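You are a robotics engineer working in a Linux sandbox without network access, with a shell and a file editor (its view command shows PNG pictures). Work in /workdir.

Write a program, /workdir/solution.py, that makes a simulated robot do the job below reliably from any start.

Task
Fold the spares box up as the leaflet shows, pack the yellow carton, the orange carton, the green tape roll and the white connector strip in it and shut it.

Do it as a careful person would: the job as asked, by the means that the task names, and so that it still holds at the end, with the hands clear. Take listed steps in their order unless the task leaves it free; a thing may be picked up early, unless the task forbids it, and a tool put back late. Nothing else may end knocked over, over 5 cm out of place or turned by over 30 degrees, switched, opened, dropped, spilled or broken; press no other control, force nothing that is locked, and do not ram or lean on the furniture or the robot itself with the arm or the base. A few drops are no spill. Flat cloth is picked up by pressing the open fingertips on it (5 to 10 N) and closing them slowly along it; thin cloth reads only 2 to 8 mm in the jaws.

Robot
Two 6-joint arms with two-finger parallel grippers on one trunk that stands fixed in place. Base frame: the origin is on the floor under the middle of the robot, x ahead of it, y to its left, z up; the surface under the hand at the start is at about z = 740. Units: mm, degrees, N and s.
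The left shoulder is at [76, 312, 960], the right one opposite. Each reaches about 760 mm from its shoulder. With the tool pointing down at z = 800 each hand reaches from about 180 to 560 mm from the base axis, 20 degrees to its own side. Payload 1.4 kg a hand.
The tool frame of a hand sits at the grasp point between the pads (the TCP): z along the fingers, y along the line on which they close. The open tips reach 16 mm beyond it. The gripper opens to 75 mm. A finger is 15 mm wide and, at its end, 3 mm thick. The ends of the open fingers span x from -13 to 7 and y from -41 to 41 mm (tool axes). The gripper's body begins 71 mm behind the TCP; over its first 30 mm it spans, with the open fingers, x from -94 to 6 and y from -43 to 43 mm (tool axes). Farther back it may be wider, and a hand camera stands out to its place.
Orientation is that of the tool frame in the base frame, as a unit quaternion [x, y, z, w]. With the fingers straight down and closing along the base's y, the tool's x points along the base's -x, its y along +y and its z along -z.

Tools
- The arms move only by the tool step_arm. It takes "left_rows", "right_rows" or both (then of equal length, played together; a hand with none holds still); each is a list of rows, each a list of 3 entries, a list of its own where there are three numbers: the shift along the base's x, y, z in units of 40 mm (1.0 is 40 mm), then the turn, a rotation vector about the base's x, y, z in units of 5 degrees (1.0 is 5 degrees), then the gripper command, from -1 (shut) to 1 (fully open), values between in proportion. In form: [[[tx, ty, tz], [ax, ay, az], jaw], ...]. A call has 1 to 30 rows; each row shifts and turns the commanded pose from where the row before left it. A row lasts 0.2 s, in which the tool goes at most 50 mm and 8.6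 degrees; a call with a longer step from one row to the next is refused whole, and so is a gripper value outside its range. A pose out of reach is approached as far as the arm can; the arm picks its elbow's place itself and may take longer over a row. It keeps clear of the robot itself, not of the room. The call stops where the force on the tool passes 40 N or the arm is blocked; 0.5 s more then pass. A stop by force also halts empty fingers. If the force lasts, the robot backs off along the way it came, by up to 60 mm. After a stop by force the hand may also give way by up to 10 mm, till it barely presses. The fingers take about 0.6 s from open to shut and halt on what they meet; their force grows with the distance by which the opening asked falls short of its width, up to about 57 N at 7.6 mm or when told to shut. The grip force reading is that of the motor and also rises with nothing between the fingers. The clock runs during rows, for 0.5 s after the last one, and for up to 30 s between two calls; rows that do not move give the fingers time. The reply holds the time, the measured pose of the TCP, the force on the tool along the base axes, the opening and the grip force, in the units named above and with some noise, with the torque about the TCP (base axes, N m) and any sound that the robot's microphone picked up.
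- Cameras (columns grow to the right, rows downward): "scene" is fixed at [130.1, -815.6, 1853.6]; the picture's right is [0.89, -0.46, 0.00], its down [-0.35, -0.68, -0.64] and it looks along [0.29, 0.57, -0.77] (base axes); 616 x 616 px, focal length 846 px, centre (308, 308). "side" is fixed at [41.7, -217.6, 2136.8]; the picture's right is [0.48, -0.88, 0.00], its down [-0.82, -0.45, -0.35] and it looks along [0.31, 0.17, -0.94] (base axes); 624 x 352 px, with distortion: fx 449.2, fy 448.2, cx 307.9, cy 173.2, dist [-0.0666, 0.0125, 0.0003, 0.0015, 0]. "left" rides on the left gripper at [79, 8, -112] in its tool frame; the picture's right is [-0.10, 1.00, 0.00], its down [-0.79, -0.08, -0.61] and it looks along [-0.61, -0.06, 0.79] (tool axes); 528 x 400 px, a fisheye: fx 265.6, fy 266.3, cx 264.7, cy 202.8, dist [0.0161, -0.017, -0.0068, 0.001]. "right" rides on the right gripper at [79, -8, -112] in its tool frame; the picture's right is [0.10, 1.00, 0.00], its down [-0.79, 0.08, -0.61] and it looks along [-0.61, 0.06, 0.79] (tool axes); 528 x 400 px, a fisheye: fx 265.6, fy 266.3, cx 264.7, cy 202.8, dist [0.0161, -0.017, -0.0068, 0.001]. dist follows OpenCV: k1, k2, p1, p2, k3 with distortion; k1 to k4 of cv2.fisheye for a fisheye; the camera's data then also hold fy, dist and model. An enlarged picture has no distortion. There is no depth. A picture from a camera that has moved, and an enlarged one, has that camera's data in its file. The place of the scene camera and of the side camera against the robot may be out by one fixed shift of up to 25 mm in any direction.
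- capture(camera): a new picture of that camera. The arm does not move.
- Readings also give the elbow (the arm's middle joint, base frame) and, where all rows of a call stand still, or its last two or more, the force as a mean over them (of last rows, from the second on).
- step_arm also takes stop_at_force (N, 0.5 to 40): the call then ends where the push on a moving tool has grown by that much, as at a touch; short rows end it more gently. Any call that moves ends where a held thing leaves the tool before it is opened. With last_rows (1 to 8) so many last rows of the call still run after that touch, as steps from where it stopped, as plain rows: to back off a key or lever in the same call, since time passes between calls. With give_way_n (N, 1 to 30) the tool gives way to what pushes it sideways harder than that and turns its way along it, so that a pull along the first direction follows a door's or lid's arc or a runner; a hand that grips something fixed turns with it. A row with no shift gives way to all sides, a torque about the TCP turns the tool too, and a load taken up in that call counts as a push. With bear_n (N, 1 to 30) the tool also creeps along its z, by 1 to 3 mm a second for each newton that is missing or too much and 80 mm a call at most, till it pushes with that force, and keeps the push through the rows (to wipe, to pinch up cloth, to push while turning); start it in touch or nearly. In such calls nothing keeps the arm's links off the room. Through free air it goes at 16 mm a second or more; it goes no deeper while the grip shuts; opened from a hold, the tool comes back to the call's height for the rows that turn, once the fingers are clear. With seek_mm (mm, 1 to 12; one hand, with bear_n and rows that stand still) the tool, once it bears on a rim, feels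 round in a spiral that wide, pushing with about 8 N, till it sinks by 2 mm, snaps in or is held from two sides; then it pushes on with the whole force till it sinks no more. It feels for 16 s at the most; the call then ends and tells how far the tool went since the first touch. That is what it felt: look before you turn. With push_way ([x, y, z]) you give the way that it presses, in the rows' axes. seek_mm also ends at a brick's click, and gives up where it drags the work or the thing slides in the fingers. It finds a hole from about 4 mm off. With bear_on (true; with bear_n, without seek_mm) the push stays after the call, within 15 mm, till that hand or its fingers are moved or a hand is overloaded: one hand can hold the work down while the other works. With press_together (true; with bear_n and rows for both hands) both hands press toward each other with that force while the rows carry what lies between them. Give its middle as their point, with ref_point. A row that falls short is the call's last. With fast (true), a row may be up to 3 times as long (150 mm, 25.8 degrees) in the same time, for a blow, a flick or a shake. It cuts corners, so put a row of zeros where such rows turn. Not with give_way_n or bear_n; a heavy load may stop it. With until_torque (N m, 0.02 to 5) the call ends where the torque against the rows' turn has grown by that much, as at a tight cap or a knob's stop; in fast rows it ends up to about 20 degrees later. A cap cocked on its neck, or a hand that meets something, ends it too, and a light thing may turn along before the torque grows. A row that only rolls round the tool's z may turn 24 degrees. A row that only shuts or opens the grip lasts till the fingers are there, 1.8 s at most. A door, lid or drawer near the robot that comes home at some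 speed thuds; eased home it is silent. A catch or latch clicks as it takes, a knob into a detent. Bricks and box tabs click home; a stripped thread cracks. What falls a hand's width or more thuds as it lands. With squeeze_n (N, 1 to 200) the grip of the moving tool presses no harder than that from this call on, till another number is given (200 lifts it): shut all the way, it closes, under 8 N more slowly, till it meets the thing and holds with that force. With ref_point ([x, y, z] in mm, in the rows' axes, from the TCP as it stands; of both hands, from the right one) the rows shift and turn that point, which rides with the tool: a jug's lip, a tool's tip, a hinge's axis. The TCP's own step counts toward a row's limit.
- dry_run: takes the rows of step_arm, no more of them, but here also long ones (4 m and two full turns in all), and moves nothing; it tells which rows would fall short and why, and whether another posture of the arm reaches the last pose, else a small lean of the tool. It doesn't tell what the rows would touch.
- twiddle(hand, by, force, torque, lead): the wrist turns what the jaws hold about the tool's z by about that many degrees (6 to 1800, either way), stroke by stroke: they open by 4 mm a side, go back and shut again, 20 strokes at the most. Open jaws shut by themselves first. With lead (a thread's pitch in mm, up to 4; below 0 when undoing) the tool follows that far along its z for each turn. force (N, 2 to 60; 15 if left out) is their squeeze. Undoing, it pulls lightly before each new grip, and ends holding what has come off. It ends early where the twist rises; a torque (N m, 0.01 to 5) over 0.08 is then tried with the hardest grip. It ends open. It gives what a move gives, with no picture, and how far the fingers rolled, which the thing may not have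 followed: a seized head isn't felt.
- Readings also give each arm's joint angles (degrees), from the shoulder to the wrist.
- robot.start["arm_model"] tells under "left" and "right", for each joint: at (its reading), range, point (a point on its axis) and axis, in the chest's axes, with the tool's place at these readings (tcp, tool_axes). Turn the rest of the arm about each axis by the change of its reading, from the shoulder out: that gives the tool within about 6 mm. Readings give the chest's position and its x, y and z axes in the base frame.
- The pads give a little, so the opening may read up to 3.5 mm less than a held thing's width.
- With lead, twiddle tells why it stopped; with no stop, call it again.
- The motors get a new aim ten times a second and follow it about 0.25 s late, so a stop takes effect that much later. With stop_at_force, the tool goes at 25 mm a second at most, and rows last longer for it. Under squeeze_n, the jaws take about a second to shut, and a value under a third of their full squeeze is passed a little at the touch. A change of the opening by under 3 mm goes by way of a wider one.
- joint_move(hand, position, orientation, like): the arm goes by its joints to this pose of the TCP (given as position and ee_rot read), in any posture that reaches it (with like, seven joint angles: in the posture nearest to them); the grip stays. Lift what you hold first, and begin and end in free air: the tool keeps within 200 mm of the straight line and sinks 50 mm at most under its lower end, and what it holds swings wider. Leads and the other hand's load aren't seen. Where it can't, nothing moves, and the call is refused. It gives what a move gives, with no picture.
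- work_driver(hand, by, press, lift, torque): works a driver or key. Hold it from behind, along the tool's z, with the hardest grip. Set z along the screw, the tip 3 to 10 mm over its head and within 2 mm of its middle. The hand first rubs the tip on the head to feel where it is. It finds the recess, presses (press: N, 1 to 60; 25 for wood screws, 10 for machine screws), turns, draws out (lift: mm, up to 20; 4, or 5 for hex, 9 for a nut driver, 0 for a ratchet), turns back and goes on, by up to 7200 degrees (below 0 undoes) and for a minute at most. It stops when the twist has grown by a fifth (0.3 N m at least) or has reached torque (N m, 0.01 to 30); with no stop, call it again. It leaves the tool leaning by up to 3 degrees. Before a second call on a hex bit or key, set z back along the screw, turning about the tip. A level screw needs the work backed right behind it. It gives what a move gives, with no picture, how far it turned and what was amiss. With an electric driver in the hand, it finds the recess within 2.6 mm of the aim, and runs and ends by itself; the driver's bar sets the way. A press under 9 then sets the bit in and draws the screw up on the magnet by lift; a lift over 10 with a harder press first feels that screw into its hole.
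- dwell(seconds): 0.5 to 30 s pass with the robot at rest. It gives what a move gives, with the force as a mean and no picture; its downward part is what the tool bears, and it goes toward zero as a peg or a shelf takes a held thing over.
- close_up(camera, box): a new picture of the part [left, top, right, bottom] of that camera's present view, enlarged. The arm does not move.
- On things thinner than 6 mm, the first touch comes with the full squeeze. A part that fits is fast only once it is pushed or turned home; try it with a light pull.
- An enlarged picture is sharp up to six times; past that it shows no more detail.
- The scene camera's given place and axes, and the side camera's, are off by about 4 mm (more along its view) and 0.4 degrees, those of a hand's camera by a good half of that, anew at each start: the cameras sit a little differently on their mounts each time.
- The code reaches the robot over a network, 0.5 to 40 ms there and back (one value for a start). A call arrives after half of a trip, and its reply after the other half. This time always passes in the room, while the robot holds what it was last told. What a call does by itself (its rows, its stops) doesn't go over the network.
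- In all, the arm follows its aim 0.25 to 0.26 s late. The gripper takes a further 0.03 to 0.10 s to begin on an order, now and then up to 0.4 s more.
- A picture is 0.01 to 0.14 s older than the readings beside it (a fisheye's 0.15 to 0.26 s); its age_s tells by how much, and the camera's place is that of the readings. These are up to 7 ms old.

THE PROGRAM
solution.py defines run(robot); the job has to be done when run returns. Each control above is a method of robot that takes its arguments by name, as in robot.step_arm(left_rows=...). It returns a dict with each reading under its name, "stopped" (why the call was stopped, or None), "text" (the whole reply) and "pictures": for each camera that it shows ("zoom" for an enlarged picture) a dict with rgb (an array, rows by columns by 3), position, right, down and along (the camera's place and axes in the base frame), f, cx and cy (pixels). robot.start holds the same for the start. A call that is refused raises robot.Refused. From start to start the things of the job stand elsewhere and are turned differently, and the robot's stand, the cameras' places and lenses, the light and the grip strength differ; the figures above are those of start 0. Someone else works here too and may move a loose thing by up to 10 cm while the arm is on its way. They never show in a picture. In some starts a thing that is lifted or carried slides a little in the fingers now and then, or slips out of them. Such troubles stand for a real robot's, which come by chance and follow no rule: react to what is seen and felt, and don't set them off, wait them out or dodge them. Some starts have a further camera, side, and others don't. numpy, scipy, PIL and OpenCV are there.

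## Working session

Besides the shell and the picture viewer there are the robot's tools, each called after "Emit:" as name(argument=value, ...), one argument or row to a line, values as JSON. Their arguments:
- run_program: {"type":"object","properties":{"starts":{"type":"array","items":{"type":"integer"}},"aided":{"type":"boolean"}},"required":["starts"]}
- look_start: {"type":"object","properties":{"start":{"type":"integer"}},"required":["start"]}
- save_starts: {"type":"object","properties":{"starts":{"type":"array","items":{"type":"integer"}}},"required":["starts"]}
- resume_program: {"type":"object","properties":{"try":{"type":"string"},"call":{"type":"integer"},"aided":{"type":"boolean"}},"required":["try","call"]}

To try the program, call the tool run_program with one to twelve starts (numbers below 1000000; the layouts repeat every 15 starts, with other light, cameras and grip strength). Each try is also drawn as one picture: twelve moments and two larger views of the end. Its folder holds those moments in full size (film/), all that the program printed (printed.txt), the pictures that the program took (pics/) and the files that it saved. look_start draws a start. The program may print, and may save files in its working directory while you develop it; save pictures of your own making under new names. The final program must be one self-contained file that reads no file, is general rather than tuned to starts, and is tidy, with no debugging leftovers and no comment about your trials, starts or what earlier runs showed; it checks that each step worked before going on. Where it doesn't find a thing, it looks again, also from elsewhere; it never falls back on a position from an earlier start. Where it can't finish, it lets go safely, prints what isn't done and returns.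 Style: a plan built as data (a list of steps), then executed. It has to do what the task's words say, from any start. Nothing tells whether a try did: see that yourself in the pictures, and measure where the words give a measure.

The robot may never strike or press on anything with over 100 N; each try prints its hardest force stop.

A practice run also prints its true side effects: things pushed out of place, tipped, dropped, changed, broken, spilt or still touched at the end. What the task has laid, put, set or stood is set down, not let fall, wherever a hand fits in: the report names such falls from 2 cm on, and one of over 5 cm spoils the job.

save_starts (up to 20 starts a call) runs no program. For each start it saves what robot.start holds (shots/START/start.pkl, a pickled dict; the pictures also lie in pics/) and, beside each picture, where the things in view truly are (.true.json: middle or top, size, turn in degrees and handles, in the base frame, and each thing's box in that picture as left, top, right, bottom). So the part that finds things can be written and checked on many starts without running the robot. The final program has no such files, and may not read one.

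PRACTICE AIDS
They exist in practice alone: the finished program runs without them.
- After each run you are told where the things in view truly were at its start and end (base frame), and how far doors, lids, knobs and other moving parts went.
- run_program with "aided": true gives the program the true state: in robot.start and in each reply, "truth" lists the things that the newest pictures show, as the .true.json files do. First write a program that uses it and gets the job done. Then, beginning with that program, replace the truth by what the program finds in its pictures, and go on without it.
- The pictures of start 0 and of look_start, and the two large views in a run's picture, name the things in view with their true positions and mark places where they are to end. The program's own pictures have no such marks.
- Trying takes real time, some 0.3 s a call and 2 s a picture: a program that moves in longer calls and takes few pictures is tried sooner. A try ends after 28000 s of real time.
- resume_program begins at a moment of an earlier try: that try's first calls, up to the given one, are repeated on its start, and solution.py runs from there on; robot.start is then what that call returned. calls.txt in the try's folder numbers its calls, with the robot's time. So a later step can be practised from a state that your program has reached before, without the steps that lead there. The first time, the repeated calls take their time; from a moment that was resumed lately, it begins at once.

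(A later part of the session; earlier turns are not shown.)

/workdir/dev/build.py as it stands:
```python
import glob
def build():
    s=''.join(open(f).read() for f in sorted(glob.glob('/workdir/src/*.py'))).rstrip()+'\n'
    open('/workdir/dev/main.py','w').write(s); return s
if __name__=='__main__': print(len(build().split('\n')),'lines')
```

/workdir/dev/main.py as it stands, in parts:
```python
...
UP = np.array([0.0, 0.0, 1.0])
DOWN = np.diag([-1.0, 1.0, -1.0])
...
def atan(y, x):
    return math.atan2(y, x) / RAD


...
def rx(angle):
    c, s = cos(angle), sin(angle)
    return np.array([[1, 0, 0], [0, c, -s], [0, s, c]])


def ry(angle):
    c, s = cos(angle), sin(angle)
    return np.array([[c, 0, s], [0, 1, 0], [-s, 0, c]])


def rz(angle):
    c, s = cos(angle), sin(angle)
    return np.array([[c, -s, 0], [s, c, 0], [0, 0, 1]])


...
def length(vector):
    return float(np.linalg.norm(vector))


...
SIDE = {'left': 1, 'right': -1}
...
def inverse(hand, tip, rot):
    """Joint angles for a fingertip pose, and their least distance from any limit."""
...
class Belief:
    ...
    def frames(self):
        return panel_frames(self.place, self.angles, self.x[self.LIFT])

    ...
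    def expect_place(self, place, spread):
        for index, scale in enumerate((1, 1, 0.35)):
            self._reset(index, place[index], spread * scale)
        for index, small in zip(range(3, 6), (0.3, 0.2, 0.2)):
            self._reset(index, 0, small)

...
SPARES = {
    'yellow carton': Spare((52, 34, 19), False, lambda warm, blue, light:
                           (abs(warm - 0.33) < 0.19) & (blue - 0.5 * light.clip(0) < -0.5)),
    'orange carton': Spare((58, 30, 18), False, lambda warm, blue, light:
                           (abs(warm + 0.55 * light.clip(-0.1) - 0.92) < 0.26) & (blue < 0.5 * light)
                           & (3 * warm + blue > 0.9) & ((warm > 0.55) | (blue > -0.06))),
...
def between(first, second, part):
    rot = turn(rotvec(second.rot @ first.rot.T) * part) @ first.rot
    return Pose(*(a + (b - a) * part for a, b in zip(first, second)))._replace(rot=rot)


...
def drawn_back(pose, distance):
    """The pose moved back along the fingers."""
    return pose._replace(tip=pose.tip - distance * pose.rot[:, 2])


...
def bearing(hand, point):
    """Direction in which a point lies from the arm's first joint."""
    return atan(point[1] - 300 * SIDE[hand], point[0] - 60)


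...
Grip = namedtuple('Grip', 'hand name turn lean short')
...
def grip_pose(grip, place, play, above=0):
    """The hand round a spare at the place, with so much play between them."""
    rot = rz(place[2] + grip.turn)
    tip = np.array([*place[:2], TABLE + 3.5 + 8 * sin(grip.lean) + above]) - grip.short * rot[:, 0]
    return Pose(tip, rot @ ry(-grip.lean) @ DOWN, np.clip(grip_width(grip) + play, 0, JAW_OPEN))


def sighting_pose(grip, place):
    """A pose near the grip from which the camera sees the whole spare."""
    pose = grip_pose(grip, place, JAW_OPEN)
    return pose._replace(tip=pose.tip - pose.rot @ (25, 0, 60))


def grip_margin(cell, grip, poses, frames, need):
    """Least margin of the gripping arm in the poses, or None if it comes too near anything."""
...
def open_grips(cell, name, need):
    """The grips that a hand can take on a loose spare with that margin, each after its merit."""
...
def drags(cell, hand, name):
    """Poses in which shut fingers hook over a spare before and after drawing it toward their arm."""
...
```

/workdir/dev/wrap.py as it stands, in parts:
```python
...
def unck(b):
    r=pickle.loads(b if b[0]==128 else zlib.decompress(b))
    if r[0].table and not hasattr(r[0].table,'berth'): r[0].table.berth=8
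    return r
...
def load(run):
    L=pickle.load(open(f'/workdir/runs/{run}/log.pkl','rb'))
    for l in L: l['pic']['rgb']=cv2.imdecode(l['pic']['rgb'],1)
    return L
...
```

```bash
cd /workdir/src && cat 60_cell*; cat ../dev/sol.sh ../dev/all.sh
```

```text
# ---------------------------------------------------------------- the workplace

# A leg is a run of poses in the box frame, the options to move with, a pause after it, whether
# it is for the helping hand, the folds with which that hand then looks for the box, and by how much
# at most a pushing hand may fall short of the last pose.
Leg = namedtuple('Leg', 'poses options pause helping sees within', defaults=({}, 0, False, {}, math.inf))
# A way is one manner of doing something; each hand's first pose in it lies in free air. It names
# the panels that may be touched, the angles that it should leave the folded panels at, those of
# the panels that move along, whether the other hand has to hold the blank down, and the angles
# that the panels spring back to if a click is due but is not heard.
Way = namedtuple('Way', 'merit legs touches folds moves held sprung', defaults=({}, {}, False, {}))
Choice = namedtuple('Choice', 'hand way hold')
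SETTLE = -1
HOLD_FORCE = 14
HOLD_BEND = 6  # a resting joint that gives way much more than this counts as blocked


def manner(hand, way):
    """What ways have in common that go about the same fold in much the same posture."""
    return hand, *way.folds, len(way.legs), *np.rint(1.5 * way.legs[0].poses[0].rot[:2, 0])


class Cell:
    """The robot with all that it knows of the table."""

    def __init__(self, robot):
        self.robot = robot
        self.belief = Belief()
        self.arms = {hand: Arm(self, hand, robot.start) for hand in SIDE}
        self.table = None
        self.loose = {}  # places of the spares on the table
        self.packed = {}  # places of the spares in the box, in its frame
        self.handled = set()  # the spares that a hand has had
        self.holder = None
        self.clicked = False  # whether the tabs have been heard to go home
        self.overviews = Counter()
        self.letdowns = Counter()  # how often each manner fell short
        self.in_work = ()  # panels that were handled and have not been seen since
        self.earlier = None  # the belief from before that, in case the handling came to nothing

    def call(self, name, **arguments):
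        reply = getattr(self.robot, name)(**arguments)
        self.clicked |= bool(re.search('heard:.*click', reply['text']))
        if 'left_position' in reply:
            for arm in self.arms.values():
                arm.read(reply)
        return reply

    # ------------------------------------------------------------ looking

    def picture(self, hand):
        arm, picture = self.arms[hand], self.call('capture', camera=hand)['pictures'][hand]
        return View(picture, hand, arm.motors, arm.way, arm.gap)

    def note_spare(self, name, views, least):
        """Take a spare's place from the picture that shows it best. False if none shows it that well."""
        box = self.belief.place
        known = self.spares().get(name)
        quality, place = max((found for view in views for found in find_spare(view, name)
                              if known is None or length((found[1] - known)[:2]) < 130),
                             key=lambda found: found[0], default=(0, box))
        within = (place - box) @ rz(box[2])
        inside = abs(within[:2]).max() < 80
        if quality < least or not (name in self.handled if inside else name not in self.packed):
            return False
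        self.forget_spare(name)
        (self.packed if inside else self.loose)[name] = within if inside else place
        return True

    def note_spares(self, views):
        for name in SPARES:
            self.note_spare(name, views, 2.5 if name in self.missing() else 5)

    def missing(self):
        return [name for name in SPARES if name not in self.loose and name not in self.packed]

    def account_for_spares(self):
        if self.missing():
            raise Failed(f'the {self.missing()[0]} is not to be seen')

    def forget_spare(self, name):
        self.loose.pop(name, None)
        self.packed.pop(name, None)

    def look(self, hand, share=0.5):
        """Whether that share of the box's edges is found from where the hand is."""
        view = self.picture(hand)
        matched = self.belief.update(view, share=share)
        if matched:
            self.note_spares([view])
        return matched

    def overview(self, hand):
        """Pictures of the hand's half of the table, from high above and each time from elsewhere."""
        aside, turned = ((0, 1), (-50, -1), (35, 0.4), (-25, -0.5))[self.overviews[hand] % 4]
        self.overviews[hand] += 1
        self.arms[OTHER[hand]].park()
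        for x, y, roll in ((390, 440, 75), (400, 300, -70), (340, 200, 0), (380, 90, 70), (340, -10, -20)):
            point = np.array([x, (y + aside) * SIDE[hand], TABLE])
            pose = Pose(point, rz(bearing(hand, point) + roll * turned * SIDE[hand]) @ DOWN, JAW_OPEN)
            if self.arms[hand].visit(pose, SURVEY_HEIGHT + 15, SURVEY_HEIGHT):
                yield self.picture(hand)
        self.arms[hand].park()

    def survey(self):
        """Find the flat blank and the spares, and map the table."""
        for arm in self.arms.values():
            arm.travel(arm.rest_pose(), SURVEY_HEIGHT)
        views = [view for hand in SIDE for view in self.overview(hand)]
        self.belief = find_blank(views)
        self.note_spares(views)
        self.account_for_spares()
        self.table = Table(views, rim_points(self.belief.frames())
                           + [spare_rim(*spare) for spare in self.loose.items()])

    def viewpoints(self, hand, name):
        """Poses from which the hand's camera tells the panel's angle, the nearest first."""
        frames, rot = self.belief.frames(), self.arms[hand].goal.rot
        point, normal = rim_points(frames)[NUMBER[name]].mean(0), frames[0][NUMBER[name]][:, 2]
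        inward = normal * (1, 1, 0) / max(length(normal[:2]), 0.1)
        offset = np.interp(atan(length(normal[:2]), normal[2]), (35, 75, 99, 100, 125), (-70, 70, 90, -70, 0))
        now = np.clip(wrap(atan(-rot[1, 0], -rot[0, 0]) - bearing(hand, point)), -100, 100)
        rolls = sorted((0, 45, -45, 90, -90), key=lambda roll: abs(abs(roll - now) - 50))
        for back, (roll, above) in itertools.product(range(0, 301, 60), zip((now, *rolls), (10, 30, 30, 50, 50, 70))):
            rot = rz(bearing(hand, point) + roll) @ DOWN
            shift = inward * (offset - 79 * inward @ rot[:, 0]) - back * rz(bearing(hand, point))[:, 0]
            with contextlib.suppress(Failed):
                pose = raised(hand, Pose(point + shift, rot, JAW_OPEN), self.safe_height() + above)
                if ((pose.tip - point) @ rot[:, 0] > -40 and self.room_for(hand, pose) > 5
                        and self.arms[hand].route(pose, self.safe_height())):
                    yield pose

    def _sighted(self, hand):
        """The belief that agrees best with a clear picture of the panels in work."""
        name = self.in_work[-1] if self.in_work else 'base'
        for pose in itertools.islice(self.viewpoints(hand, name), 12):
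            self.arms[hand].travel(pose)
            view = self.picture(hand)
            rivals = copy.deepcopy([self.belief, self.earlier])
            best = max((belief for belief in rivals if belief and belief.find_anew(view, self.in_work)),
                       key=lambda belief: belief.agreement(view) + 10 * (belief is rivals[0]), default=None)
            if best and best.shows(view, self.in_work):
                return best
        raise Failed(f'the {name} is not to be seen')

    def inspect(self, hand):
        """Find the box anew with the panels that were handled, and look again after a surprise."""
        if self.holder != OTHER[hand]:
            self.arms[OTHER[hand]].park()
        for _ in range(2):
            self.belief, self.earlier = self._sighted(hand), self.belief
            if abs(self.belief.angles - self.earlier.angles).max() < 16:
                break
        self.earlier, self.in_work = None, ()

    def nearer_hand(self):
        return 'left' if self.belief.place[1] > 0 else 'right'

    def reassess(self):
        """See how the box stands after a mishap, with the nearer hand first."""
        hand = self.nearer_hand()
        try:
            self.inspect(hand)
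        except Failed:
            self.arms[hand].park()
            self.inspect(OTHER[hand])

    # ------------------------------------------------------------ room to move

    def safe_height(self):
        if 'lid' in self.in_work:
            return 245
        return max(np.vstack(rim_points(self.belief.frames()))[:, 2].max() - TABLE, 35) + 40

    def room_for(self, hand, pose):
        """How far an arm on its way is from the robot itself and from tall things."""
        balls = pose_balls(hand, pose)
        return min(shelf_clearance(balls) + 2, clearance(balls, self.arms[OTHER[hand]].balls()) - 5,
                   self.table.clearance(balls) if self.table else math.inf)

    def clear_of_other(self, hand, balls):
        """Whether the balls of a hand keep well away from the other arm when that is parked."""
        other = self.arms[OTHER[hand]]
        return clearance(balls, pose_balls(other.hand, other.rest_pose())) > 45

    def spares(self):
        """The places of all spares, loose or packed."""
        box = self.belief.place
        return {**self.loose, **{name: box + rz(box[2]) @ place for name, place in self.packed.items()}}

    def room_round(self, balls, spares):
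        return min([self.table.clearance(balls)]
                   + [clearance(balls, spare_balls(*spare)) for spare in spares.items()])

    def with_box_at(self, place):
        """A copy of the workplace to plan with."""
        twin = copy.copy(self)
        twin.belief = copy.deepcopy(self.belief)
        twin.belief.expect_place(place, 0)
        return twin

    def _overhang(self, frames):
        """By how much the box hangs too far over the table's edge."""
        rims = rim_points(frames)
        return -min(self.table.margin(rims[NUMBER['base']]) + 10, self.table.margin(rims[NUMBER['lid']]) + 60)

    def _room_at(self, place):
        """Below zero, the box would meet something at that place or hang too far over the edge."""
        frames = panel_frames(place, self.belief.angles)
        points = np.pad(np.vstack(rim_points(frames)), ((0, 0), (0, 1)))
        return min(self.room_round(points, self.loose) - 5, -self._overhang(frames))

    def sweep(self, hand, poses, frames, touches, need):
        """Least margin of the arm in the poses and the balls that it fills; None if too tight."""
        postures, least = [], 30
        for pose in poses:
            q, margin = inverse(hand, pose.tip, pose.rot)
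            least = min(least, margin)
            if least < need:
                return None
            postures.append((q, pose.gap))
        balls = np.vstack([arm_balls(hand, *posture) for posture in postures])
        body = balls[balls[:, 3] > FINGER_BALLS[0, 3]]
        others = [name not in touches for name in PANELS]
        spares = {name: place for name, place in self.loose.items() if name not in touches}
        least = min(least, shelf_clearance(balls), self.room_round(balls, spares),
                    self.table.margin(balls[balls[:, 2] < TABLE + 9]) - 3,
                    (body[:, 2] - body[:, 3]).min() - TABLE,
                    panel_clearance(frames, body)[others].min() + 4,
                    (panel_clearance(frames, balls[balls[:, 2] > TABLE + 18])[others].min() - 3) * 2 + need)
        return (least, balls) if least >= need else None

    def _holds(self, hand, place):
        """Poses in which shut fingers pin down a panel where it lies flat on the table."""
        rots, _ = self.belief.frames()
        spots = {'lid': ((0, 190), (0, 245), (55, 160), (-55, 160), (55, 260), (-55, 260)), 'base': ((0, 0),),
                 'front wall': ((0, -110),), 'inner wall': ((0, -160),)}
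        for (lean, aside), name, roll in itertools.product(
                ((15, 0), (30, 0), (15, 25), (30, 25), (42, 0), (42, 20), (55, 0)), spots,
                (0, 85, -85)):
            for spot in spots[name] if rots[NUMBER[name]][2, 2] > cos(5) else ():
                tip = at_place(np.array([*spot, TABLE + CARD + 2]), place)
                if self.table.margin(tip[None]) >= 10:
                    yield Pose(tip, rz(bearing(hand, tip)) @ ry(-lean) @ rx(-aside * SIDE[hand]) @ rz(roll) @ DOWN, 0)

    def _rehearse(self, hand, way, place, frames, need):
        """Least margin of the way and the balls that its main hand fills; None if too tight."""
        sweeps, now = [], {}
        for helping, user in enumerate((hand, OTHER[hand])):
            legs = [leg for leg in way.legs if leg.helping == helping]
            if legs:
                now[user] = legs[0].poses[0]
                ends = [now[user]] + [leg.poses[-1] for leg in legs]
                sweeps.append(self.sweep(user, (placed(pose, place) for pose in ends), frames,
                                         way.touches, need))
                if not sweeps[-1] or not self.can_leave(user, placed(now[user], place)):
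                    return None
        for leg in way.legs if len(now) > 1 else ():
            now[OTHER[hand] if leg.helping else hand] = leg.poses[-1]
            if clearance(*(pose_balls(user, placed(now[user], place)) for user in SIDE)) < need:
                return None
        if any(inverse(OTHER[hand] if leg.helping else hand, *placed(pose, place)[:2])[1] < need - 2
               for leg in way.legs for pose in leg.poses[:-1]):
            return None
        return min(sweep[0] for sweep in sweeps), sweeps[0][1]

    def can_leave(self, hand, pose):
        with contextlib.suppress(Failed):
            return self.table.clearance(pose_balls(hand, raised(hand, pose, self.safe_height() + 10))) > 0
        return False

    def _best(self, ways, place, need):
        """The best choice of hand, way and hold with the box at that place, or None."""
        frames, found = panel_frames(place, self.belief.angles), []

        @functools.cache
        def holds(hand):
            sweeps = ((pose, self.sweep(hand, [pose], frames, (), need + 4)) for pose in self._holds(hand, place))
            return [(pose, sweep[1], 30 + need) for pose, sweep in sweeps
                    if sweep and self.clear_of_other(hand, sweep[1])]

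        for hand, way in itertools.product(SIDE, ways):
            sweep = self._rehearse(hand, way, place, frames, need)
            if sweep:
                cost = 20 * (hand == self.holder) + max(12, way.merit / 5) * self.letdowns[manner(hand, way)]
                found.append((way.merit + sweep[0] - cost, hand, way, sweep[1]))
        for _, hand, way, balls in sorted(found, key=lambda entry: -entry[0]):
            other = self.arms[OTHER[hand]]
            if not way.held:
                return Choice(hand, way, None)
            present = [(other.goal, other.balls(), 25)] if self.holder == other.hand else []
            for hold, filled, room in present + holds(other.hand):
                if (clearance(balls, filled) > room
                        and panel_clearance(frames, filled)[[NUMBER[name] for name in way.folds]].min() > 40):
                    return Choice(hand, way, hold)
        return None

    # ------------------------------------------------------------ acting on the box

    def hold(self, hand, pose):
        arm = self.arms[hand]
        arm.travel(pose._replace(tip=pose.tip + 12 * UP))
        give = abs(joint_torques(forward(hand, arm.motors), pose.tip, UP) / JOINT_STIFFNESS).max()
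        arm.work(pose, pose._replace(force=-min(HOLD_FORCE, HOLD_BEND / give) * UP), speed=15)
        self.holder = hand

    def let_go(self):
        if self.holder:
            arm, self.holder = self.arms[self.holder], None
            light = arm.goal._replace(force=np.zeros(3))
            arm.work(light, light._replace(tip=light.tip + 25 * UP), speed=40)
            arm.park()

    def park(self):
        """Take both hands away, the holding one last."""
        for hand in sorted(SIDE, key=lambda hand: hand == self.holder):
            if hand == self.holder:
                self.let_go()
            self.arms[hand].park()

    def approach(self, choice):
        """Bring the hands into place. False if the box turns out to be elsewhere."""
        arm, other = self.arms[choice.hand], self.arms[OTHER[choice.hand]]
        place = self.belief.place
        if choice.hold is not other.goal:
            if self.holder or choice.hold:
                self.arms[OTHER[self.holder or other.hand]].park()
            self.let_go()
            if choice.hold:
                self.hold(other.hand, choice.hold)
            else:
                other.park()
        self.belief.expect_place(place, 5)
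        firsts = {other if leg.helping else arm: leg.poses[0] for leg in reversed(choice.way.legs)}
        if other in firsts:
            arm.park()
        for (user, pose), share in zip(firsts.items(), (0.5, 0.25)):
            user.travel(placed(pose, place))
            if not self.look(user.hand, share):
                self.in_work = tuple(choice.way.folds)
                self.inspect(user.hand)
                return False
        return length((self.belief.place - place) * (1, 1, 3)) < 20

    def follow(self, hand, legs, place):
        for leg in legs:
            arm = self.arms[OTHER[hand] if leg.helping else hand]
            move = arm.drive if 'most' in leg.options else arm.move if 'jolts' in leg.options else arm.work
            move(*(placed(pose, place) for pose in leg.poses), **leg.options)
            if (arm.goal.tip - arm.pose().tip) @ arm.goal.force / max(length(arm.goal.force), 1) > leg.within:
                raise Failed('the card does not give way')
            if leg.pause == SETTLE:
                arm.settle()
            elif leg.pause:
                self.call('dwell', seconds=leg.pause)
            if leg.sees:
                self.belief.expect_place(place, 8)
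                for name, angle in leg.sees.items():
                    self.belief.expect_angle(name, angle, 5)
                if not self.look(arm.hand):
                    raise Failed('the box does not stand as it should')
                place = self.belief.place

    def _carry_out(self, choice, goal=None):
        """Go the chosen way and see what came of it. False if the box was not where it was thought."""
        hand, way, _ = choice
        self.letdowns[manner(hand, way)] += 1
        if not self.approach(choice):
            self.letdowns[manner(hand, way)] -= 0.5
            return False
        self.in_work, self.earlier = tuple(way.folds), copy.deepcopy(self.belief)
        try:
            self.follow(hand, way.legs, self.belief.place)
        finally:
            outcome = way.sprung if way.sprung and not self.clicked else {**way.moves, **way.folds}
            for name, angle in outcome.items():
                spread = np.clip(abs(angle - self.earlier.angle(name)), 4, 10)
                self.belief.expect_angle(name, angle, spread)
                self.earlier.expect_angle(name, self.earlier.angle(name), spread)
            if goal is not None:
                self.belief.expect_place(goal, 8)
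        enough = {name: max(self.belief.bend(name) - 12, self.earlier.bend(name) + 2) for name in way.folds}
        self.inspect(hand)
        self.letdowns[manner(hand, way)] -= all(self.belief.bend(name) > enough[name] for name in enough)
        return True

    def perform(self, ways):
        """Do one of the ways, first moving the box if none is open. False if there is no place for it."""
        for _ in range(6):
            choice = self._best(ways, self.belief.place, 5)
            if ((choice is None or self._overhang(self.belief.frames()) > 12)
                    and self.slide_box(lambda place: self._best(ways, place, 10))):
                continue
            if choice is None or self._carry_out(choice):
                return choice is not None
        raise Failed('the box does not come within reach')

    def slide_box(self, suits, turn_by=48):
        """Slide the box to the nearest place that suits, turning it that far at most. False if there is none."""
        start = self.belief.place
        if not slide_ways(self.belief, start):
            return False
        tightest = min(0, self._room_at(start) - 3)
        steps = itertools.product(range(-160, 101, 20), range(-300, 301, 30), range(-turn_by, turn_by + 1, 8))
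        for step in sorted(filter(any, steps), key=lambda step: length(np.multiply(step, (1, 1, 2.5)))):
            goal = start + step
            if (self._room_at(goal) >= 0 and suits(goal)
                    and all(self._room_at(place) >= tightest for place in np.linspace(start, goal, 8))):
                choice = self._best(slide_ways(self.belief, goal), start, 4)
                if choice:
                    self._carry_out(choice, goal)
                    return True
        return False

#!/bin/bash
# sol.sh "go-args" ["extra line"]
cat > /workdir/solution.py <<E2
import sys
sys.path.insert(0,'/workdir/dev')
from wrap import *
def run(robot):
  ${2:-STOP.append(1)}
  go(robot$1)
E2
python3 /workdir/dev/build.py
#!/bin/bash
# all.sh ["go-args"] ["extra line"]: quiet run with real recovery
cat > /workdir/solution.py <<E2
import sys
sys.path.insert(0,'/workdir/dev')
from wrap import *
def run(robot):
  ${2:-pass}
  quiet(robot$1)
E2
python3 /workdir/dev/build.py
```

```bash
cd /workdir/dev && export OMP_NUM_THREADS=1 OPENBLAS_NUM_THREADS=1 && cat ../src/20_arm* | sed -n 1,100p && python3 - <<'EOF'
from main import *
import itertools
for place in [(624,52,63),(628,52,62),(620,52,63),(616,52,63),(620,56,63),(620,48,63)]:
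  place=np.array(place,float)
  print(place)
  for hand, angle, lean, short in itertools.product(SIDE, range(0,360,90),(0,12,24,34,41,46),(0,16)):
    g=Grip(hand,'white connector strip',angle,lean,short) if 'white connector strip' in SPARES else None
    if short and not (lean>40 and angle%180==0): continue
    a=grip_pose(g,place,20); e=sighting_pose(g,place)
    ms=[inverse(hand,p.tip,p.rot)[1] for p in (a,drawn_back(a,26),drawn_back(a,40),e)]
    if min(ms[0],ms[-1])>=1: print('  ',g,np.round(ms,1),e.tip.round())
EOF
```

```text
# ---------------------------------------------------------------- arm model

SIDE = {'left': 1, 'right': -1}
OTHER = {'left': 'right', 'right': 'left'}
JOINT_LOW = np.array([-148.0, -88, 2, -88, 2, -118])
JOINT_HIGH = np.array([173.0, 118, 175, 88, 178, 118])
JOINT_FRICTION = np.array([0.4, 1.5, 0.95, 1.1, 1.05, 1.0])  # as lag behind the aim
JOINT_STIFFNESS = np.array([80.0, 80, 80, 10, 10, 10]) * RAD  # N m per degree
TIP = np.array([0.0, 0.0, 16.0])  # the fingertips in the tool frame
PALM = np.array([-94.0, 0.0, -87.0])  # the far edge of the gripper's body, from the fingertips
EYE = np.array([79.0, 0.0, -128.0])  # the hand's camera, from the fingertips
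WRIST_TO_TIP = np.array([44.0, 0.0, 182.3])
UPPER_ARM, FOREARM = 264.0, 252.24
JAW_OPEN = 75.0

Chain = namedtuple('Chain', 'tip rot points axes wrist')


def forward(hand, q):
    """Fingertip pose, with a point on each joint's axis and that axis."""
    s = SIDE[hand]
    root = np.array([60.0, 300 * s, 960])
    swing = rz(-s * q[0])
    shoulder = root + 20 * swing[:, 0]
    elbow = shoulder + swing @ ry(q[1]) @ [0, 0, UPPER_ARM]
    pitch = elbow + swing @ ry(q[1] + q[2] - 90) @ [245, 0, 60]
    wrist = swing @ ry(q[1] + q[2] + q[3] - 180)
    centre = pitch - 74 * wrist[:, 2]
    rot = wrist @ rx(s * (q[4] - 90)) @ rz(s * q[5]) @ DOWN
    points = np.array([root, shoulder, elbow, pitch, centre, centre])
    axes = np.array([-s * UP, *[swing[:, 1]] * 3, s * wrist[:, 0], -s * rot[:, 2]])
    return Chain(centre + rot @ WRIST_TO_TIP, rot, points, axes, wrist)


def inverse(hand, tip, rot):
    """Joint angles for a fingertip pose, and their least distance from any limit."""
    s = SIDE[hand]
    x, y, z = tip - rot @ WRIST_TO_TIP - (60, 300 * s, 960)
    azimuth = atan(y, x)
    m = rz(-azimuth) @ rot @ DOWN
    pitch = atan(m[0, 2], m[2, 2])
    lean = atan(-m[1, 2], math.hypot(m[1, 0], m[1, 1]))
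    out = math.hypot(x, y) - 20 + 74 * sin(pitch)
    z += 74 * cos(pitch)
    bend = (out * out + z * z - UPPER_ARM ** 2 - FOREARM ** 2) / (2 * UPPER_ARM * FOREARM)
    bend = math.acos(min(1.0, max(-1.0, bend))) / RAD
    q2 = atan(out, z) - atan(FOREARM * sin(bend), UPPER_ARM + FOREARM * cos(bend))
    q3 = bend + 13.76
    q = np.array([-s * azimuth, q2, q3, pitch - q2 - q3 + 180, 90 + s * lean,
                  s * atan(m[1, 0], m[1, 1])])
    stretch = UPPER_ARM + FOREARM - math.hypot(out, z)
    return q, min(stretch / 2, (q - JOINT_LOW).min(), (JOINT_HIGH - q).min())


def joint_torques(chain, point, force):
    """Torque (N m) about each joint of a force that acts at a point of the hand."""
    return (np.cross(point - chain.points, force) * chain.axes).sum(1) / 1000


def _row_of_balls(start, end, radius, count):
    return [[*p, radius] for p in np.linspace(start, end, count)]


FINGER_BALLS = np.array(_row_of_balls((1, 2, -6), (1, 12, -78), 6, 5)
                        + _row_of_balls((-8, 2, -6), (-86, 12, -78), 6, 7))
HAND_BALLS = np.array(
    [[x, y, -96, 13] for x in (-82, -57, -31, -6) for y in (-31, 0, 31)]
    + _row_of_balls((-44, 0, -125), (-44, 0, -200), 31, 4)
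    + _row_of_balls((0, 0, -140), (60, 0, -140), 9, 3) + [[88, 0, -139, 26]])
WRIST_BALLS = np.array([[65, 0, 0, 46], [25, 0, 50, 44], [0, 0, 74, 44]], float)


def hand_balls(tip, rot, gap):
    """Balls (x, y, z, radius) that fill the gripper and its camera."""
    finger = FINGER_BALLS + (0, gap / 2, 0, 0)
    balls = np.vstack([finger, finger * (1, -1, 1, 1), HAND_BALLS])
    balls[:, :3] = balls[:, :3] @ rot.T + tip
    return balls


def arm_balls(hand, q, gap):
    """Balls that fill the gripper, the wrist and the forearm."""
    chain = forward(hand, q)
    wrist = WRIST_BALLS.copy()
    wrist[:, :3] = wrist[:, :3] @ chain.wrist.T + chain.points[4]
    return np.vstack([hand_balls(chain.tip, chain.rot, gap), wrist,
                      _row_of_balls(chain.points[3], chain.points[2], 40, 6)])


def clearance(first, second):
    return (cdist(first[:, :3], second[:, :3]) - first[:, 3:] - second[:, 3]).min()


def shelf_clearance(balls):
    """Distance from the shelf on which the arms stand."""
    ahead = np.maximum(balls[:, 0] - 177, 0)
    above = np.maximum(abs(balls[:, 2] - 848) - 35, 0)
    return (np.hypot(ahead, above) - balls[:, 3]).min()


[624.  52.  63.]
   Grip(hand='left', name='white connector strip', turn=270, lean=34, short=0) [13.1 19.5 22.7 15.7] [613.  58. 812.]
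   Grip(hand='left', name='white connector strip', turn=270, lean=41, short=0) [27.4 35.4 39.5 34.7] [606.  61. 810.]
   Grip(hand='left', name='white connector strip', turn=270, lean=46, short=0) [36.8 46.  50.7 47.6] [601.  64. 809.]
   Grip(hand='right', name='white connector strip', turn=0, lean=46, short=0) [ 1.4  8.4 12.   9.3] [612.  29. 809.]
   Grip(hand='right', name='white connector strip', turn=0, lean=46, short=16) [ 7.6 14.5 18.  15.3] [605.  15. 809.]
[628.  52.  62.]
   Grip(hand='left', name='white connector strip', turn=270, lean=34, short=0) [11.2 17.6 20.8 13.8] [617.  58. 812.]
   Grip(hand='left', name='white connector strip', turn=270, lean=41, short=0) [25.4 33.5 37.6 32.7] [610.  62. 810.]
   Grip(hand='left', name='white connector strip', turn=270, lean=46, short=0) [34.9 44.  48.8 45.7] [605.  64. 809.]
   Grip(hand='right', name='white connector strip', turn=0, lean=46, short=16) [ 6.6 13.6 17.2 14.5] [608.  15. 809.]
[620.  52.  63.]
   Grip(hand='left', name='white connector strip', turn=270, lean=34, short=0) [14.9 21.3 24.6 17.5] [609.  58. 812.]
   Grip(hand='left', name='white connector strip', turn=270, lean=41, short=0) [29.2 37.2 41.4 36.5] [602.  61. 810.]
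   Grip(hand='left', name='white connector strip', turn=270, lean=46, short=0) [38.7 47.8 52.6 49.5] [597.  64. 809.]
   Grip(hand='right', name='white connector strip', turn=0, lean=41, short=16) [ 1.3  7.4 10.5  6.4] [603.  19. 810.]
   Grip(hand='right', name='white connector strip', turn=0, lean=46, short=0) [ 3.2 10.2 13.8 11.1] [608.  29. 809.]
   Grip(hand='right', name='white connector strip', turn=0, lean=46, short=16) [ 9.4 16.4 19.9 17.2] [601.  15. 809.]
[616.  52.  63.]
   Grip(hand='left', name='white connector strip', turn=270, lean=34, short=0) [16.7 23.2 26.4 19.3] [605.  58. 812.]
   Grip(hand='left', name='white connector strip', turn=270, lean=41, short=0) [31.  39.1 43.2 38.3] [598.  61. 810.]
   Grip(hand='left', name='white connector strip', turn=270, lean=46, short=0) [40.5 49.7 54.4 51.3] [593.  64. 809.]
   Grip(hand='right', name='white connector strip', turn=0, lean=41, short=16) [ 3.1  9.3 12.4  8.2] [599.  19. 810.]
   Grip(hand='right', name='white connector strip', turn=0, lean=46, short=0) [ 5.  12.1 15.7 13. ] [604.  29. 809.]
   Grip(hand='right', name='white connector strip', turn=0, lean=46, short=16) [11.3 18.2 21.7 19. ] [597.  15. 809.]
[620.  56.  63.]
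   Grip(hand='left', name='white connector strip', turn=270, lean=34, short=0) [15.7 22.1 25.3 18.3] [609.  62. 812.]
   Grip(hand='left', name='white connector strip', turn=270, lean=41, short=0) [30.  38.  42.1 37.2] [602.  65. 810.]
   Grip(hand='left', name='white connector strip', turn=270, lean=46, short=0) [39.5 48.6 53.4 50.2] [597.  68. 809.]
   Grip(hand='right', name='white connector strip', turn=0, lean=46, short=0) [ 2.3  9.4 13.1 10.3] [608.  33. 809.]
   Grip(hand='right', name='white connector strip', turn=0, lean=46, short=16) [ 8.6 15.6 19.1 16.4] [601.  19. 809.]
[620.  48.  63.]
   Grip(hand='left', name='white connector strip', turn=270, lean=34, short=0) [14.1 20.5 23.8 16.7] [609.  54. 812.]
   Grip(hand='left', name='white connector strip', turn=270, lean=41, short=0) [28.4 36.4 40.6 35.7] [602.  57. 810.]
   Grip(hand='left', name='white connector strip', turn=270, lean=46, short=0) [37.9 47.  51.8 48.7] [597.  60. 809.]
   Grip(hand='right', name='white connector strip', turn=0, lean=41, short=16) [ 2.1  8.2 11.3  7.2] [603.  15. 810.]
   Grip(hand='right', name='white connector strip', turn=0, lean=46, short=0) [ 4.  11.  14.6 11.9] [608.  25. 809.]
   Grip(hand='right', name='white connector strip', turn=0, lean=46, short=16) [10.2 17.1 20.6 17.9] [601.  11. 809.]
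```

```bash
cd /workdir/dev && export OMP_NUM_THREADS=1 OPENBLAS_NUM_THREADS=1 && cat wrap.py | head -150 && python3 - <<'EOF'
from wrap import *
import pickle, main
from main import *
ck=pickle.load(open('/workdir/runs/138_start259/ck.pkl','rb'))
n=sorted(ck)[-8]
c,tr=unck(ck[n])
print(n,c.belief.place,c.loose,c.packed)
EOF
```

```text
import sys,pickle,os,time,zlib
sys.path.insert(0,'/workdir/dev')
import main
from main import *
np.set_printoptions(precision=1,suppress=True,linewidth=200)
LASTV=[0]; LOG=[]; CK={}; TR={}; FRESH={}
short=lambda n:''.join(w[0] for w in n.split())
def note(r):
    if 'truth' in r:
        FRESH.clear(); FRESH.update({t['name'].replace('spares box ',''):t for t in r['truth']}); TR.update(FRESH)
_call=Cell.call
def call(s,name,**k):
    F0=getattr(s,'F',None); r=_call(s,name,**k); s.n=getattr(s,'n',0)+1; note(r); s.last=r if name!='capture' and name!='close_up' else None; s.last and s.last.pop('pictures',0); s.F={h:np.array(r[h+'_force']) for h in SIDE} if 'left_force' in r else F0
    if name in('capture','close_up'): s.lastpic=r['pictures'].get(k['camera'])
    else:
        x=[l for l in r['text'].split('\n') if not l.startswith(('left_','right_','chest','time')) and 'joints allow' not in l and 'stops so far' not in l and 'stopped in' not in l]
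        if x or r['stopped']: print('   !!',s.n,(r['stopped'] or '').replace('stopped in ','').replace(' hand)',')').split(';')[0].split('(the read')[0].replace('the force on the tool passed its limit at','force')[:70],x or '',*((F0[s.holder],s.F[s.holder]) if s.holder and r['stopped'] else ()))
    return r
Cell.call=call
def draw(rgb,B,v,S=1):
    im=cv2.resize(rgb[...,::-1],None,fx=S,fy=S,interpolation=cv2.INTER_CUBIC); B.aim(v); o=B.outline(v)
    if len(o.panel):
        f=v.edge_strength(o,1).max(1)>.09
        for p,k in zip(o.pixels,f): cv2.circle(im,tuple(int(x) for x in ((p+.5)*S-.5)*16),20,(255,255,0) if k else (0,0,255),-1,cv2.LINE_AA,4)
    return im
_pic=Cell.picture
def picture(s,h):
    v=LASTV[0]=_pic(s,h); v.n=s.n; v.pic=s.lastpic; del s.lastpic
    if not MOCK: LOG.append(dict(n=s.n,pic=dict(v.pic,rgb=cv2.imencode('.png',v.pic['rgb'])[1]),hand=h,motors=v.motors,way=v.way,gap=s.arms[h].gap,belief=pickle.dumps(s.belief),truth=dict(FRESH)))
    return v
Cell.picture=picture
_upd=Belief.update; MOCK=[]
def update(s,v,loose=(),share=.5):
    if MOCK: return True
    ok=_upd(s,v,loose,share); LOG and LOG[-1].update(loose=loose)
    if hasattr(v,'n'):
        cv2.imwrite(f'v{v.n:04d}_{v.hand[0]}.jpg',draw(v.pic['rgb'],s,v)); s.sup=s.support(v).sum(1)
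        if not ok: print('   NOFIT',v.n,s.sup)
    return ok
Belief.update=update
_shows=Belief.shows; _agr=Belief.agreement
Belief.shows=lambda s,*a:bool(MOCK) or _shows(s,*a)
Belief.agreement=lambda s,v:0 if MOCK else _agr(s,v)
def ckpt(c,tag=''):
    r=c.robot; c.robot=None; CK[c.n]=zlib.compress(pickle.dumps((c,TR)),1); c.robot=r; tag is None or (print('CK',c.n,tag) if not MOCK else print('|'+tag[5:]+'|',end=' '))
def unck(b):
    r=pickle.loads(b if b[0]==128 else zlib.decompress(b))
    if r[0].table and not hasattr(r[0].table,'berth'): r[0].table.berth=8
    return r
def begin(robot,run=None,n=None):
    if run:
        import glob; old=pickle.load(open((glob.glob(f'/workdir/runs/{run}/ck.pkl')+glob.glob(f'/workdir/runs/{run}*/ck.pkl'))[0],'rb')); CK.update({k:v for k,v in old.items() if k<=n}); c,t=unck(old[n]); TR.update(t); c.robot=robot; c.belief.heeded=np.ones(15,bool); c.earlier=getattr(c,'earlier',None); c.clicked=getattr(c,'clicked',c.step>6); c.letdowns=getattr(c,'letdowns',Counter()); c.overviews=getattr(c,'overviews',Counter()); c.handled=getattr(c,'handled',set(c.packed)); [setattr(a,'goal',a.goal._replace(lever=np.zeros(3))) for a in c.arms.values()]
    else: c=Cell(robot); c.n=0
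    robot.cell=c; note(robot.start); return c
def end(): pickle.dump(CK,open('ck.pkl','wb')); pickle.dump(LOG,open('log.pkl','wb'))
def state(c,t='',names=None):
    B=c.belief; b=FRESH.get('spares box')
    print(c.n,t,'%d,%d,%d'%tuple(B.place.round()),'/%d,%d,%d t%d'%(*b['centre'][:2],b['yaw'],b['tilt']) if b else '',' '.join('%s=%d/%s'%(short(n),round(B.angle(n)),'%d'%round(FRESH[n]['now']) if n in FRESH else '?') for n in (names or PANELS) if names or abs(B.angle(n))>3 or abs(FRESH.get(n,{}).get('now',0))>3),getattr(B,'sup',''))
def shot(c,tag,P=None,rad=170,cam='scene'):
    if MOCK: return
    import mot
    if cam in SIDE:
        v=_pic(c,cam); del c.lastpic; c.belief.aim(v); q=v.project(P); k=rad*266/length(P-v.eye)
        try: r=c.call('close_up',camera=cam,box=[int(x) for x in np.clip([q[0]-k,q[1]-k,q[0]+k,q[1]+k],0,[528,400]*2)]); cv2.imwrite(f'v{c.n:04d}_s{tag}.jpg',r['pictures']['zoom']['rgb'][...,::-1])
        except c.robot.Refused: print('no view',q)
        return
    p=c.fixed[cam]; P=np.r_[c.belief.place[:2],770] if P is None else P
    r=c.call('close_up',camera=cam,box=[int(x) for x in mot.zbox(p,P,rad)]); cv2.imwrite(f'v{c.n:04d}_s{tag}.jpg',r['pictures']['zoom']['rgb'][...,::-1])
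def mkview(l): return View(l['pic'],l['hand'],l['motors'],l['way'],l.get('gap',0))
def load(run):
    L=pickle.load(open(f'/workdir/runs/{run}/log.pkl','rb'))
    for l in L: l['pic']['rgb']=cv2.imdecode(l['pic']['rgb'],1)
    return L
VERB=[0]
_follow=Cell.follow
def follow(s,h,legs,place):
    out=[]
    def spy():
      for leg in legs:
        yield leg
        a=s.arms[OTHER[h] if leg.helping else h]; d=(a.pose().tip-a.goal.tip)@rz(place[2]); gf=s.last[a.hand+'_gripper_force'] if s.last else 0
        if VERB[0]>1 and not MOCK:
            seen={}
            for cam in VERB[1:] or ['scene']: shot(s,cam[:2],np.r_[place[:2],790]+rz(place[2])[:,1]*AT[0],VERB[0],cam); seen.update(FRESH)
            FRESH.update(seen)
        if leg.pause!=SETTLE and (VERB[0] or leg.pause): out.append('g%.0f%s%s'%(a.gap,'/%.0fN'%gf if VERB[0] else '','(%d,%d,%d)'%tuple(d.round())+('F%d,%d,%d'%tuple((a.goal.force@rz(place[2])).round()) if 'most' in leg.options else '') if VERB[0] else '')+''.join(' %s%.0f'%(short(n),FRESH[n]['now']) for n in getattr(s,'watch',[]) if n in FRESH)+(' T%d'%FRESH['spares box']['tilt'] if FRESH.get('spares box',{}).get('tilt',0)>2 else ''))
    try: _follow(s,h,spy(),place)
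    finally: MOCK or print(s.n,' ',h[0],' | '.join(out),end='\n' if VERB[0] else ' ')
Cell.follow=follow; AT=[0]
_co=Cell._carry_out
NCO=[99999]
def co(s,ch,goal=None):
    NCO[0]-=1
    if NCO[0]<0: raise StopIteration
    s.watch=list(ch.way.folds); s.watch=LID[:3] if 'lid' in s.watch else FRONT+SIDES if len(s.watch)==2 and 'wall top' in ch.way.moves else FRONT[:3] if set(FRONT[:3])&set(s.watch) else s.watch
    print('[%s %s m%.0f%s]'%(ch.hand[0],short(next(iter(ch.way.folds))) if goal is None else 'slide %d,%d,%d'%tuple(goal),ch.way.merit,' held' if ch.hold else ''),end=' '); r=_co(s,ch,goal); MOCK or ckpt(s,None); return r
Cell._carry_out=co
_insp=Cell.inspect
def inspect(s,h):
    _insp(s,h)
    if not MOCK: state(s,'seen',getattr(s,'watch',0) or ['lid']); v=LASTV[0]; cv2.imwrite(f'v{v.n:04d}_{h[0]}.jpg',draw(v.pic['rgb'],s.belief,v))
Cell.inspect=inspect
_look=Cell.look
Cell.look=lambda s,*a,**k:bool(MOCK) or _look(s,*a,**k)
def fmt(p): return ','.join('%d'%x for x in np.round(p))
def tp(n): return fmt([*TR[n]['centre'][:2],TR[n]['yaw']])+' z%d t%d'%(TR[n]['centre'][2],TR[n].get('tilt',0)) if n in FRESH else '?'
_pu=main.pick_up
def pu(c,g):
    print('[%s pick %s t%d l%d s%d]'%(g.hand[0],g.name[:5],*g[2:]),end=' '); r=_pu(c,g); MOCK or print(c.n,r,'gap',c.arms[g.hand].gap,fmt(c.loose.get(g.name,[0]*3)),'/',tp(g.name),end=' '); return r
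main.pick_up=pu
_sd=main.set_down
def sd(c,g,goal,box):
    print('->','box' if box else 'table',fmt(goal),end=' '); r=_sd(c,g,goal,box)
    if MOCK: SIM[g.name]=(np.array(goal,float),box)
    else: print(c.n,fmt(c.belief.place*box+rz(c.belief.place[2]*box)@goal),'/',tp(g.name),'' if r else 'LOST')
    return r
main.set_down=sd; SIM={}
_carry=main.carry
def carry_(c,*a):
    _carry(c,*a); MOCK or ckpt(c,None)
main.carry=carry_
_dn=main.draw_nearer
def dn(c,n):
    k=c.n; r=_dn(c,n)
    if c.n>k: print('[drag %s]'%n[:5],c.n,r,fmt(c.loose.get(n,[0]*3)),'/',tp(n)); MOCK or ckpt(c,None)
    return r
main.draw_nearer=dn
_rec=main.recover
def rec(c):
    print('\nFAILED at',c.n,sys.exc_info()[1])
    if STOP or MOCK: raise StopIteration
    _rec(c)
main.recover=rec; STOP=[]
def quiet(robot,*a,**k):
    import contextlib,traceback
    with open('trace.txt','w') as f, contextlib.redirect_stdout(f):
        try: go(robot,*a,**{'verb':{i:[1] for i in range(20)},**k})
        except Exception: print('UNDONE crash',traceback.format_exc()[-600:].replace('\n','|'))
    T=open('trace.txt').read(); print(re.findall(r'CK \d+ step \d+',T)[-1:],*re.findall(r'(?:FAILED|UNDONE).*',T),sep='\n')
def go(robot,run=None,n=None,last=99,verb={},first=None):
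    c=begin(robot,run,n); t=time.time()
    if not run: c.fixed={k:{a:b for a,b in v.items()} for k,v in robot.start['pictures'].items() if k in('scene','side')}; c.step=0
    if first is not None: c.step=first
    try:
        for k in range(c.step,min(last+1,len(PLAN))):
            VERB[:]=verb.get(k,[0]); r=attempt(c,PLAN[k]); c.step=k+1
            if r: print('UNDONE',k,r); break
            if k==0 and not MOCK: state(c,'survey',['lid']); print({n[0]:fmt(p) for n,p in c.loose.items()})
            ckpt(c,'step %d'%k+(' %.0fs'%(time.time()-t) if MOCK else '')); t=time.time()
    except StopIteration: pass
616 [429.   60.5 190. ] {'white connector strip': array([596.4,  69.5,  62.8])} {'yellow carton': array([-39.9,  41.2, -90.6]), 'orange carton': array([ -33.2,  -36.4, -178.4]), 'green tape roll': array([ 25.4, -24.9, -68.4])}
```

```bash
cd /workdir/dev && export OMP_NUM_THREADS=1 OPENBLAS_NUM_THREADS=1 && python3 - <<'EOF'
from wrap import *
import pickle, main
from main import *
ck=pickle.load(open('/workdir/runs/138_start259/ck.pkl','rb'))
c,tr=unck(ck[616]); name='white connector strip'
for box in [(470,40,187),(466,44,187),(474,40,187)]:
 for pl in [(624,52,63),(628,52,62),(622,54,63)]:
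  c.belief.expect_place(np.array(box,float),0); c.loose[name]=np.array(pl,float)
  g=Grip('left',name,0,0,0); fr=c.belief.frames()
  ends=next((e for e in drags(c,'left',name) if grip_margin(c,g,e,fr,1)),None)
  print(box,pl,any(open_grips(c,name,1)),end=' ')
  if ends:
    print(ends[0].tip,ends[1].tip,'lean',round(atan(length(ends[0].rot[:2,2]),-ends[0].rot[2,2])),[round(inverse('left',between(*ends,p).tip+a*UP,ends[0].rot)[1],1) for p,a in((0,0),(0,20),(0,45),(.5,60),(1,60))])
  else: print(None)
EOF
```

```text
(470, 40, 187) (624, 52, 63) False None
(470, 40, 187) (628, 52, 62) False None
(470, 40, 187) (622, 54, 63) False None
(466, 44, 187) (624, 52, 63) False None
(466, 44, 187) (628, 52, 62) False None
(466, 44, 187) (622, 54, 63) False None
(474, 40, 187) (624, 52, 63) False None
(474, 40, 187) (628, 52, 62) False None
(474, 40, 187) (622, 54, 63) True None
```

```bash
cd /workdir/dev && export OMP_NUM_THREADS=1 OPENBLAS_NUM_THREADS=1 && python3 - <<'EOF'
from wrap import *
import pickle, main
from main import *
ck=pickle.load(open('/workdir/runs/138_start259/ck.pkl','rb'))
c,tr=unck(ck[616]); name='white connector strip'
for box in [(470,40,187),(465,40,187),(460,36,187),(455,30,187),(440,40,187)]:
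 for pl in [(624,52,63),(620,50,62),(630,54,63)]:
  c.belief.expect_place(np.array(box,float),0); c.loose[name]=np.array(pl,float)
  g=Grip('left',name,0,0,0); fr=c.belief.frames()
  all_=list(drags(c,'left',name))
  ends=next((e for e in all_ if grip_margin(c,g,e,fr,1)),None)
  print(box,pl,any(open_grips(c,name,1)),len(all_),end=' ')
  if ends:
    print(ends[0].tip,ends[1].tip,'lean',round(atan(length(ends[0].rot[:2,2]),-ends[0].rot[2,2])),[round(inverse('left',between(*ends,p).tip+a*UP,ends[0].rot)[1],1) for p,a in((0,0),(0,20),(0,45),(.5,60),(1,60))])
  else: print(None)
EOF
ls /workdir/runs/143_start1009/pics | tail -8; ls /workdir/runs/143_start1009/film
```

```text
(470, 40, 187) (624, 52, 63) False 1680 None
(470, 40, 187) (620, 50, 62) True 560 None
(470, 40, 187) (630, 54, 63) False 2240 None
(465, 40, 187) (624, 52, 63) False 2240 None
(465, 40, 187) (620, 50, 62) True 1680 None
(465, 40, 187) (630, 54, 63) False 3360 [642.8  48.5 755. ] [606.  108.1 755. ] lean 45 [np.float64(31.5), np.float64(31.5), np.float64(31.5), np.float64(33.4), np.float64(35.6)]
(460, 36, 187) (624, 52, 63) False 3360 [647.5  41.7 747. ] [611.2 101.5 747. ] lean 52 [np.float64(31.1), np.float64(31.1), np.float64(31.1), np.float64(32.8), np.float64(34.7)]
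(460, 36, 187) (620, 50, 62) True 2240 None
(460, 36, 187) (630, 54, 63) False 3920 [659.3  41.4 747. ] [606.8 126.5 747. ] lean 45 [30.9, 31.3, 31.3, np.float64(34.1), np.float64(37.2)]
(455, 30, 187) (624, 52, 63) False 3920 [653.   39.2 747. ] [601.1 124.7 747. ] lean 45 [np.float64(31.4), np.float64(31.4), np.float64(31.4), np.float64(34.1), np.float64(37.3)]
(455, 30, 187) (620, 50, 62) True 3920 [649.3  36.9 747. ] [597.8 122.7 747. ] lean 45 [np.float64(31.4), np.float64(31.4), np.float64(31.4), np.float64(34.2), np.float64(37.4)]
(455, 30, 187) (630, 54, 63) False 4480 [659.3  41.4 747. ] [606.8 126.5 747. ] lean 45 [30.9, 31.3, 31.3, np.float64(34.1), np.float64(37.2)]
(440, 40, 187) (624, 52, 63) False 4480 [653.   39.2 747. ] [601.1 124.7 747. ] lean 45 [np.float64(31.4), np.float64(31.4), np.float64(31.4), np.float64(34.1), np.float64(37.3)]
(440, 40, 187) (620, 50, 62) False 4480 [649.3  36.9 747. ] [597.8 122.7 747. ] lean 45 [np.float64(31.4), np.float64(31.4), np.float64(31.4), np.float64(34.2), np.float64(37.4)]
(440, 40, 187) (630, 54, 63) False 5040 [659.3  41.4 747. ] [606.8 126.5 747. ] lean 45 [30.9, 31.3, 31.3, np.float64(34.1), np.float64(37.2)]
784_left.json
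784_left.png
792_left.json
792_left.png
801_left.json
801_left.png
809_left.json
809_left.png
00_0s.png
01_48s.png
02_112s.png
03_177s.png
04_295s.png
05_411s.png
06_644s.png
07_887s.png
08_1098s.png
09_1286s.png
10_1587s.png
11_1834s.png
```

```bash
cd /workdir/dev && export OMP_NUM_THREADS=1 OPENBLAS_NUM_THREADS=1 && python3 - <<'EOF'
from main import *
for lean in (20,45):
  for roll in (90,-90):
    for yaw in (0,.05,.1,.14):
      rot=rz(bearing('left',(629,47)))@ry(-lean)@rx(yaw*roll)@rz(roll)@DOWN
      print(lean,roll,yaw,[round(float(inverse('left',np.array([629,47,z]),rot)[1]),1) for z in (747,767,792,807)])
print(SPARES)
EOF
```

```text
20 90 0 [-0.7, -1.4, -2.9, -4.0]
20 90 0.05 [0.4, -0.4, -1.9, -3.1]
20 90 0.1 [0.9, 0.1, -1.5, -2.7]
20 90 0.14 [1.0, 0.2, -1.4, -2.6]
20 -90 0 [-0.7, -1.4, -2.9, -4.0]
20 -90 0.05 [0.4, -0.4, -1.9, -3.1]
20 -90 0.1 [0.9, 0.1, -1.5, -2.7]
20 -90 0.14 [1.0, 0.2, -1.4, -2.6]
45 90 0 [31.6, 31.6, 31.6, 31.6]
45 90 0.05 [30.4, 30.4, 30.4, 30.4]
45 90 0.1 [29.2, 29.2, 29.2, 29.2]
45 90 0.14 [28.3, 28.3, 28.3, 28.3]
45 -90 0 [31.6, 31.6, 31.6, 31.6]
45 -90 0.05 [30.4, 30.4, 30.4, 30.4]
45 -90 0.1 [29.2, 29.2, 29.2, 29.2]
45 -90 0.14 [28.3, 28.3, 28.3, 28.3]
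{'yellow carton': Spare(size=(52, 34, 19), round=False, coloured=<function <lambda> at 0x7fc27c8544a0>), 'orange carton': Spare(size=(58, 30, 18), round=False, coloured=<function <lambda> at 0x7fc27c854540>), 'green tape roll': Spare(size=(47, 47, 19), round=True, coloured=<function <lambda> at 0x7fc27c8545e0>), 'white connector strip': Spare(size=(60, 20, 17), round=False, coloured=<function <lambda> at 0x7fc27c854680>)}
```

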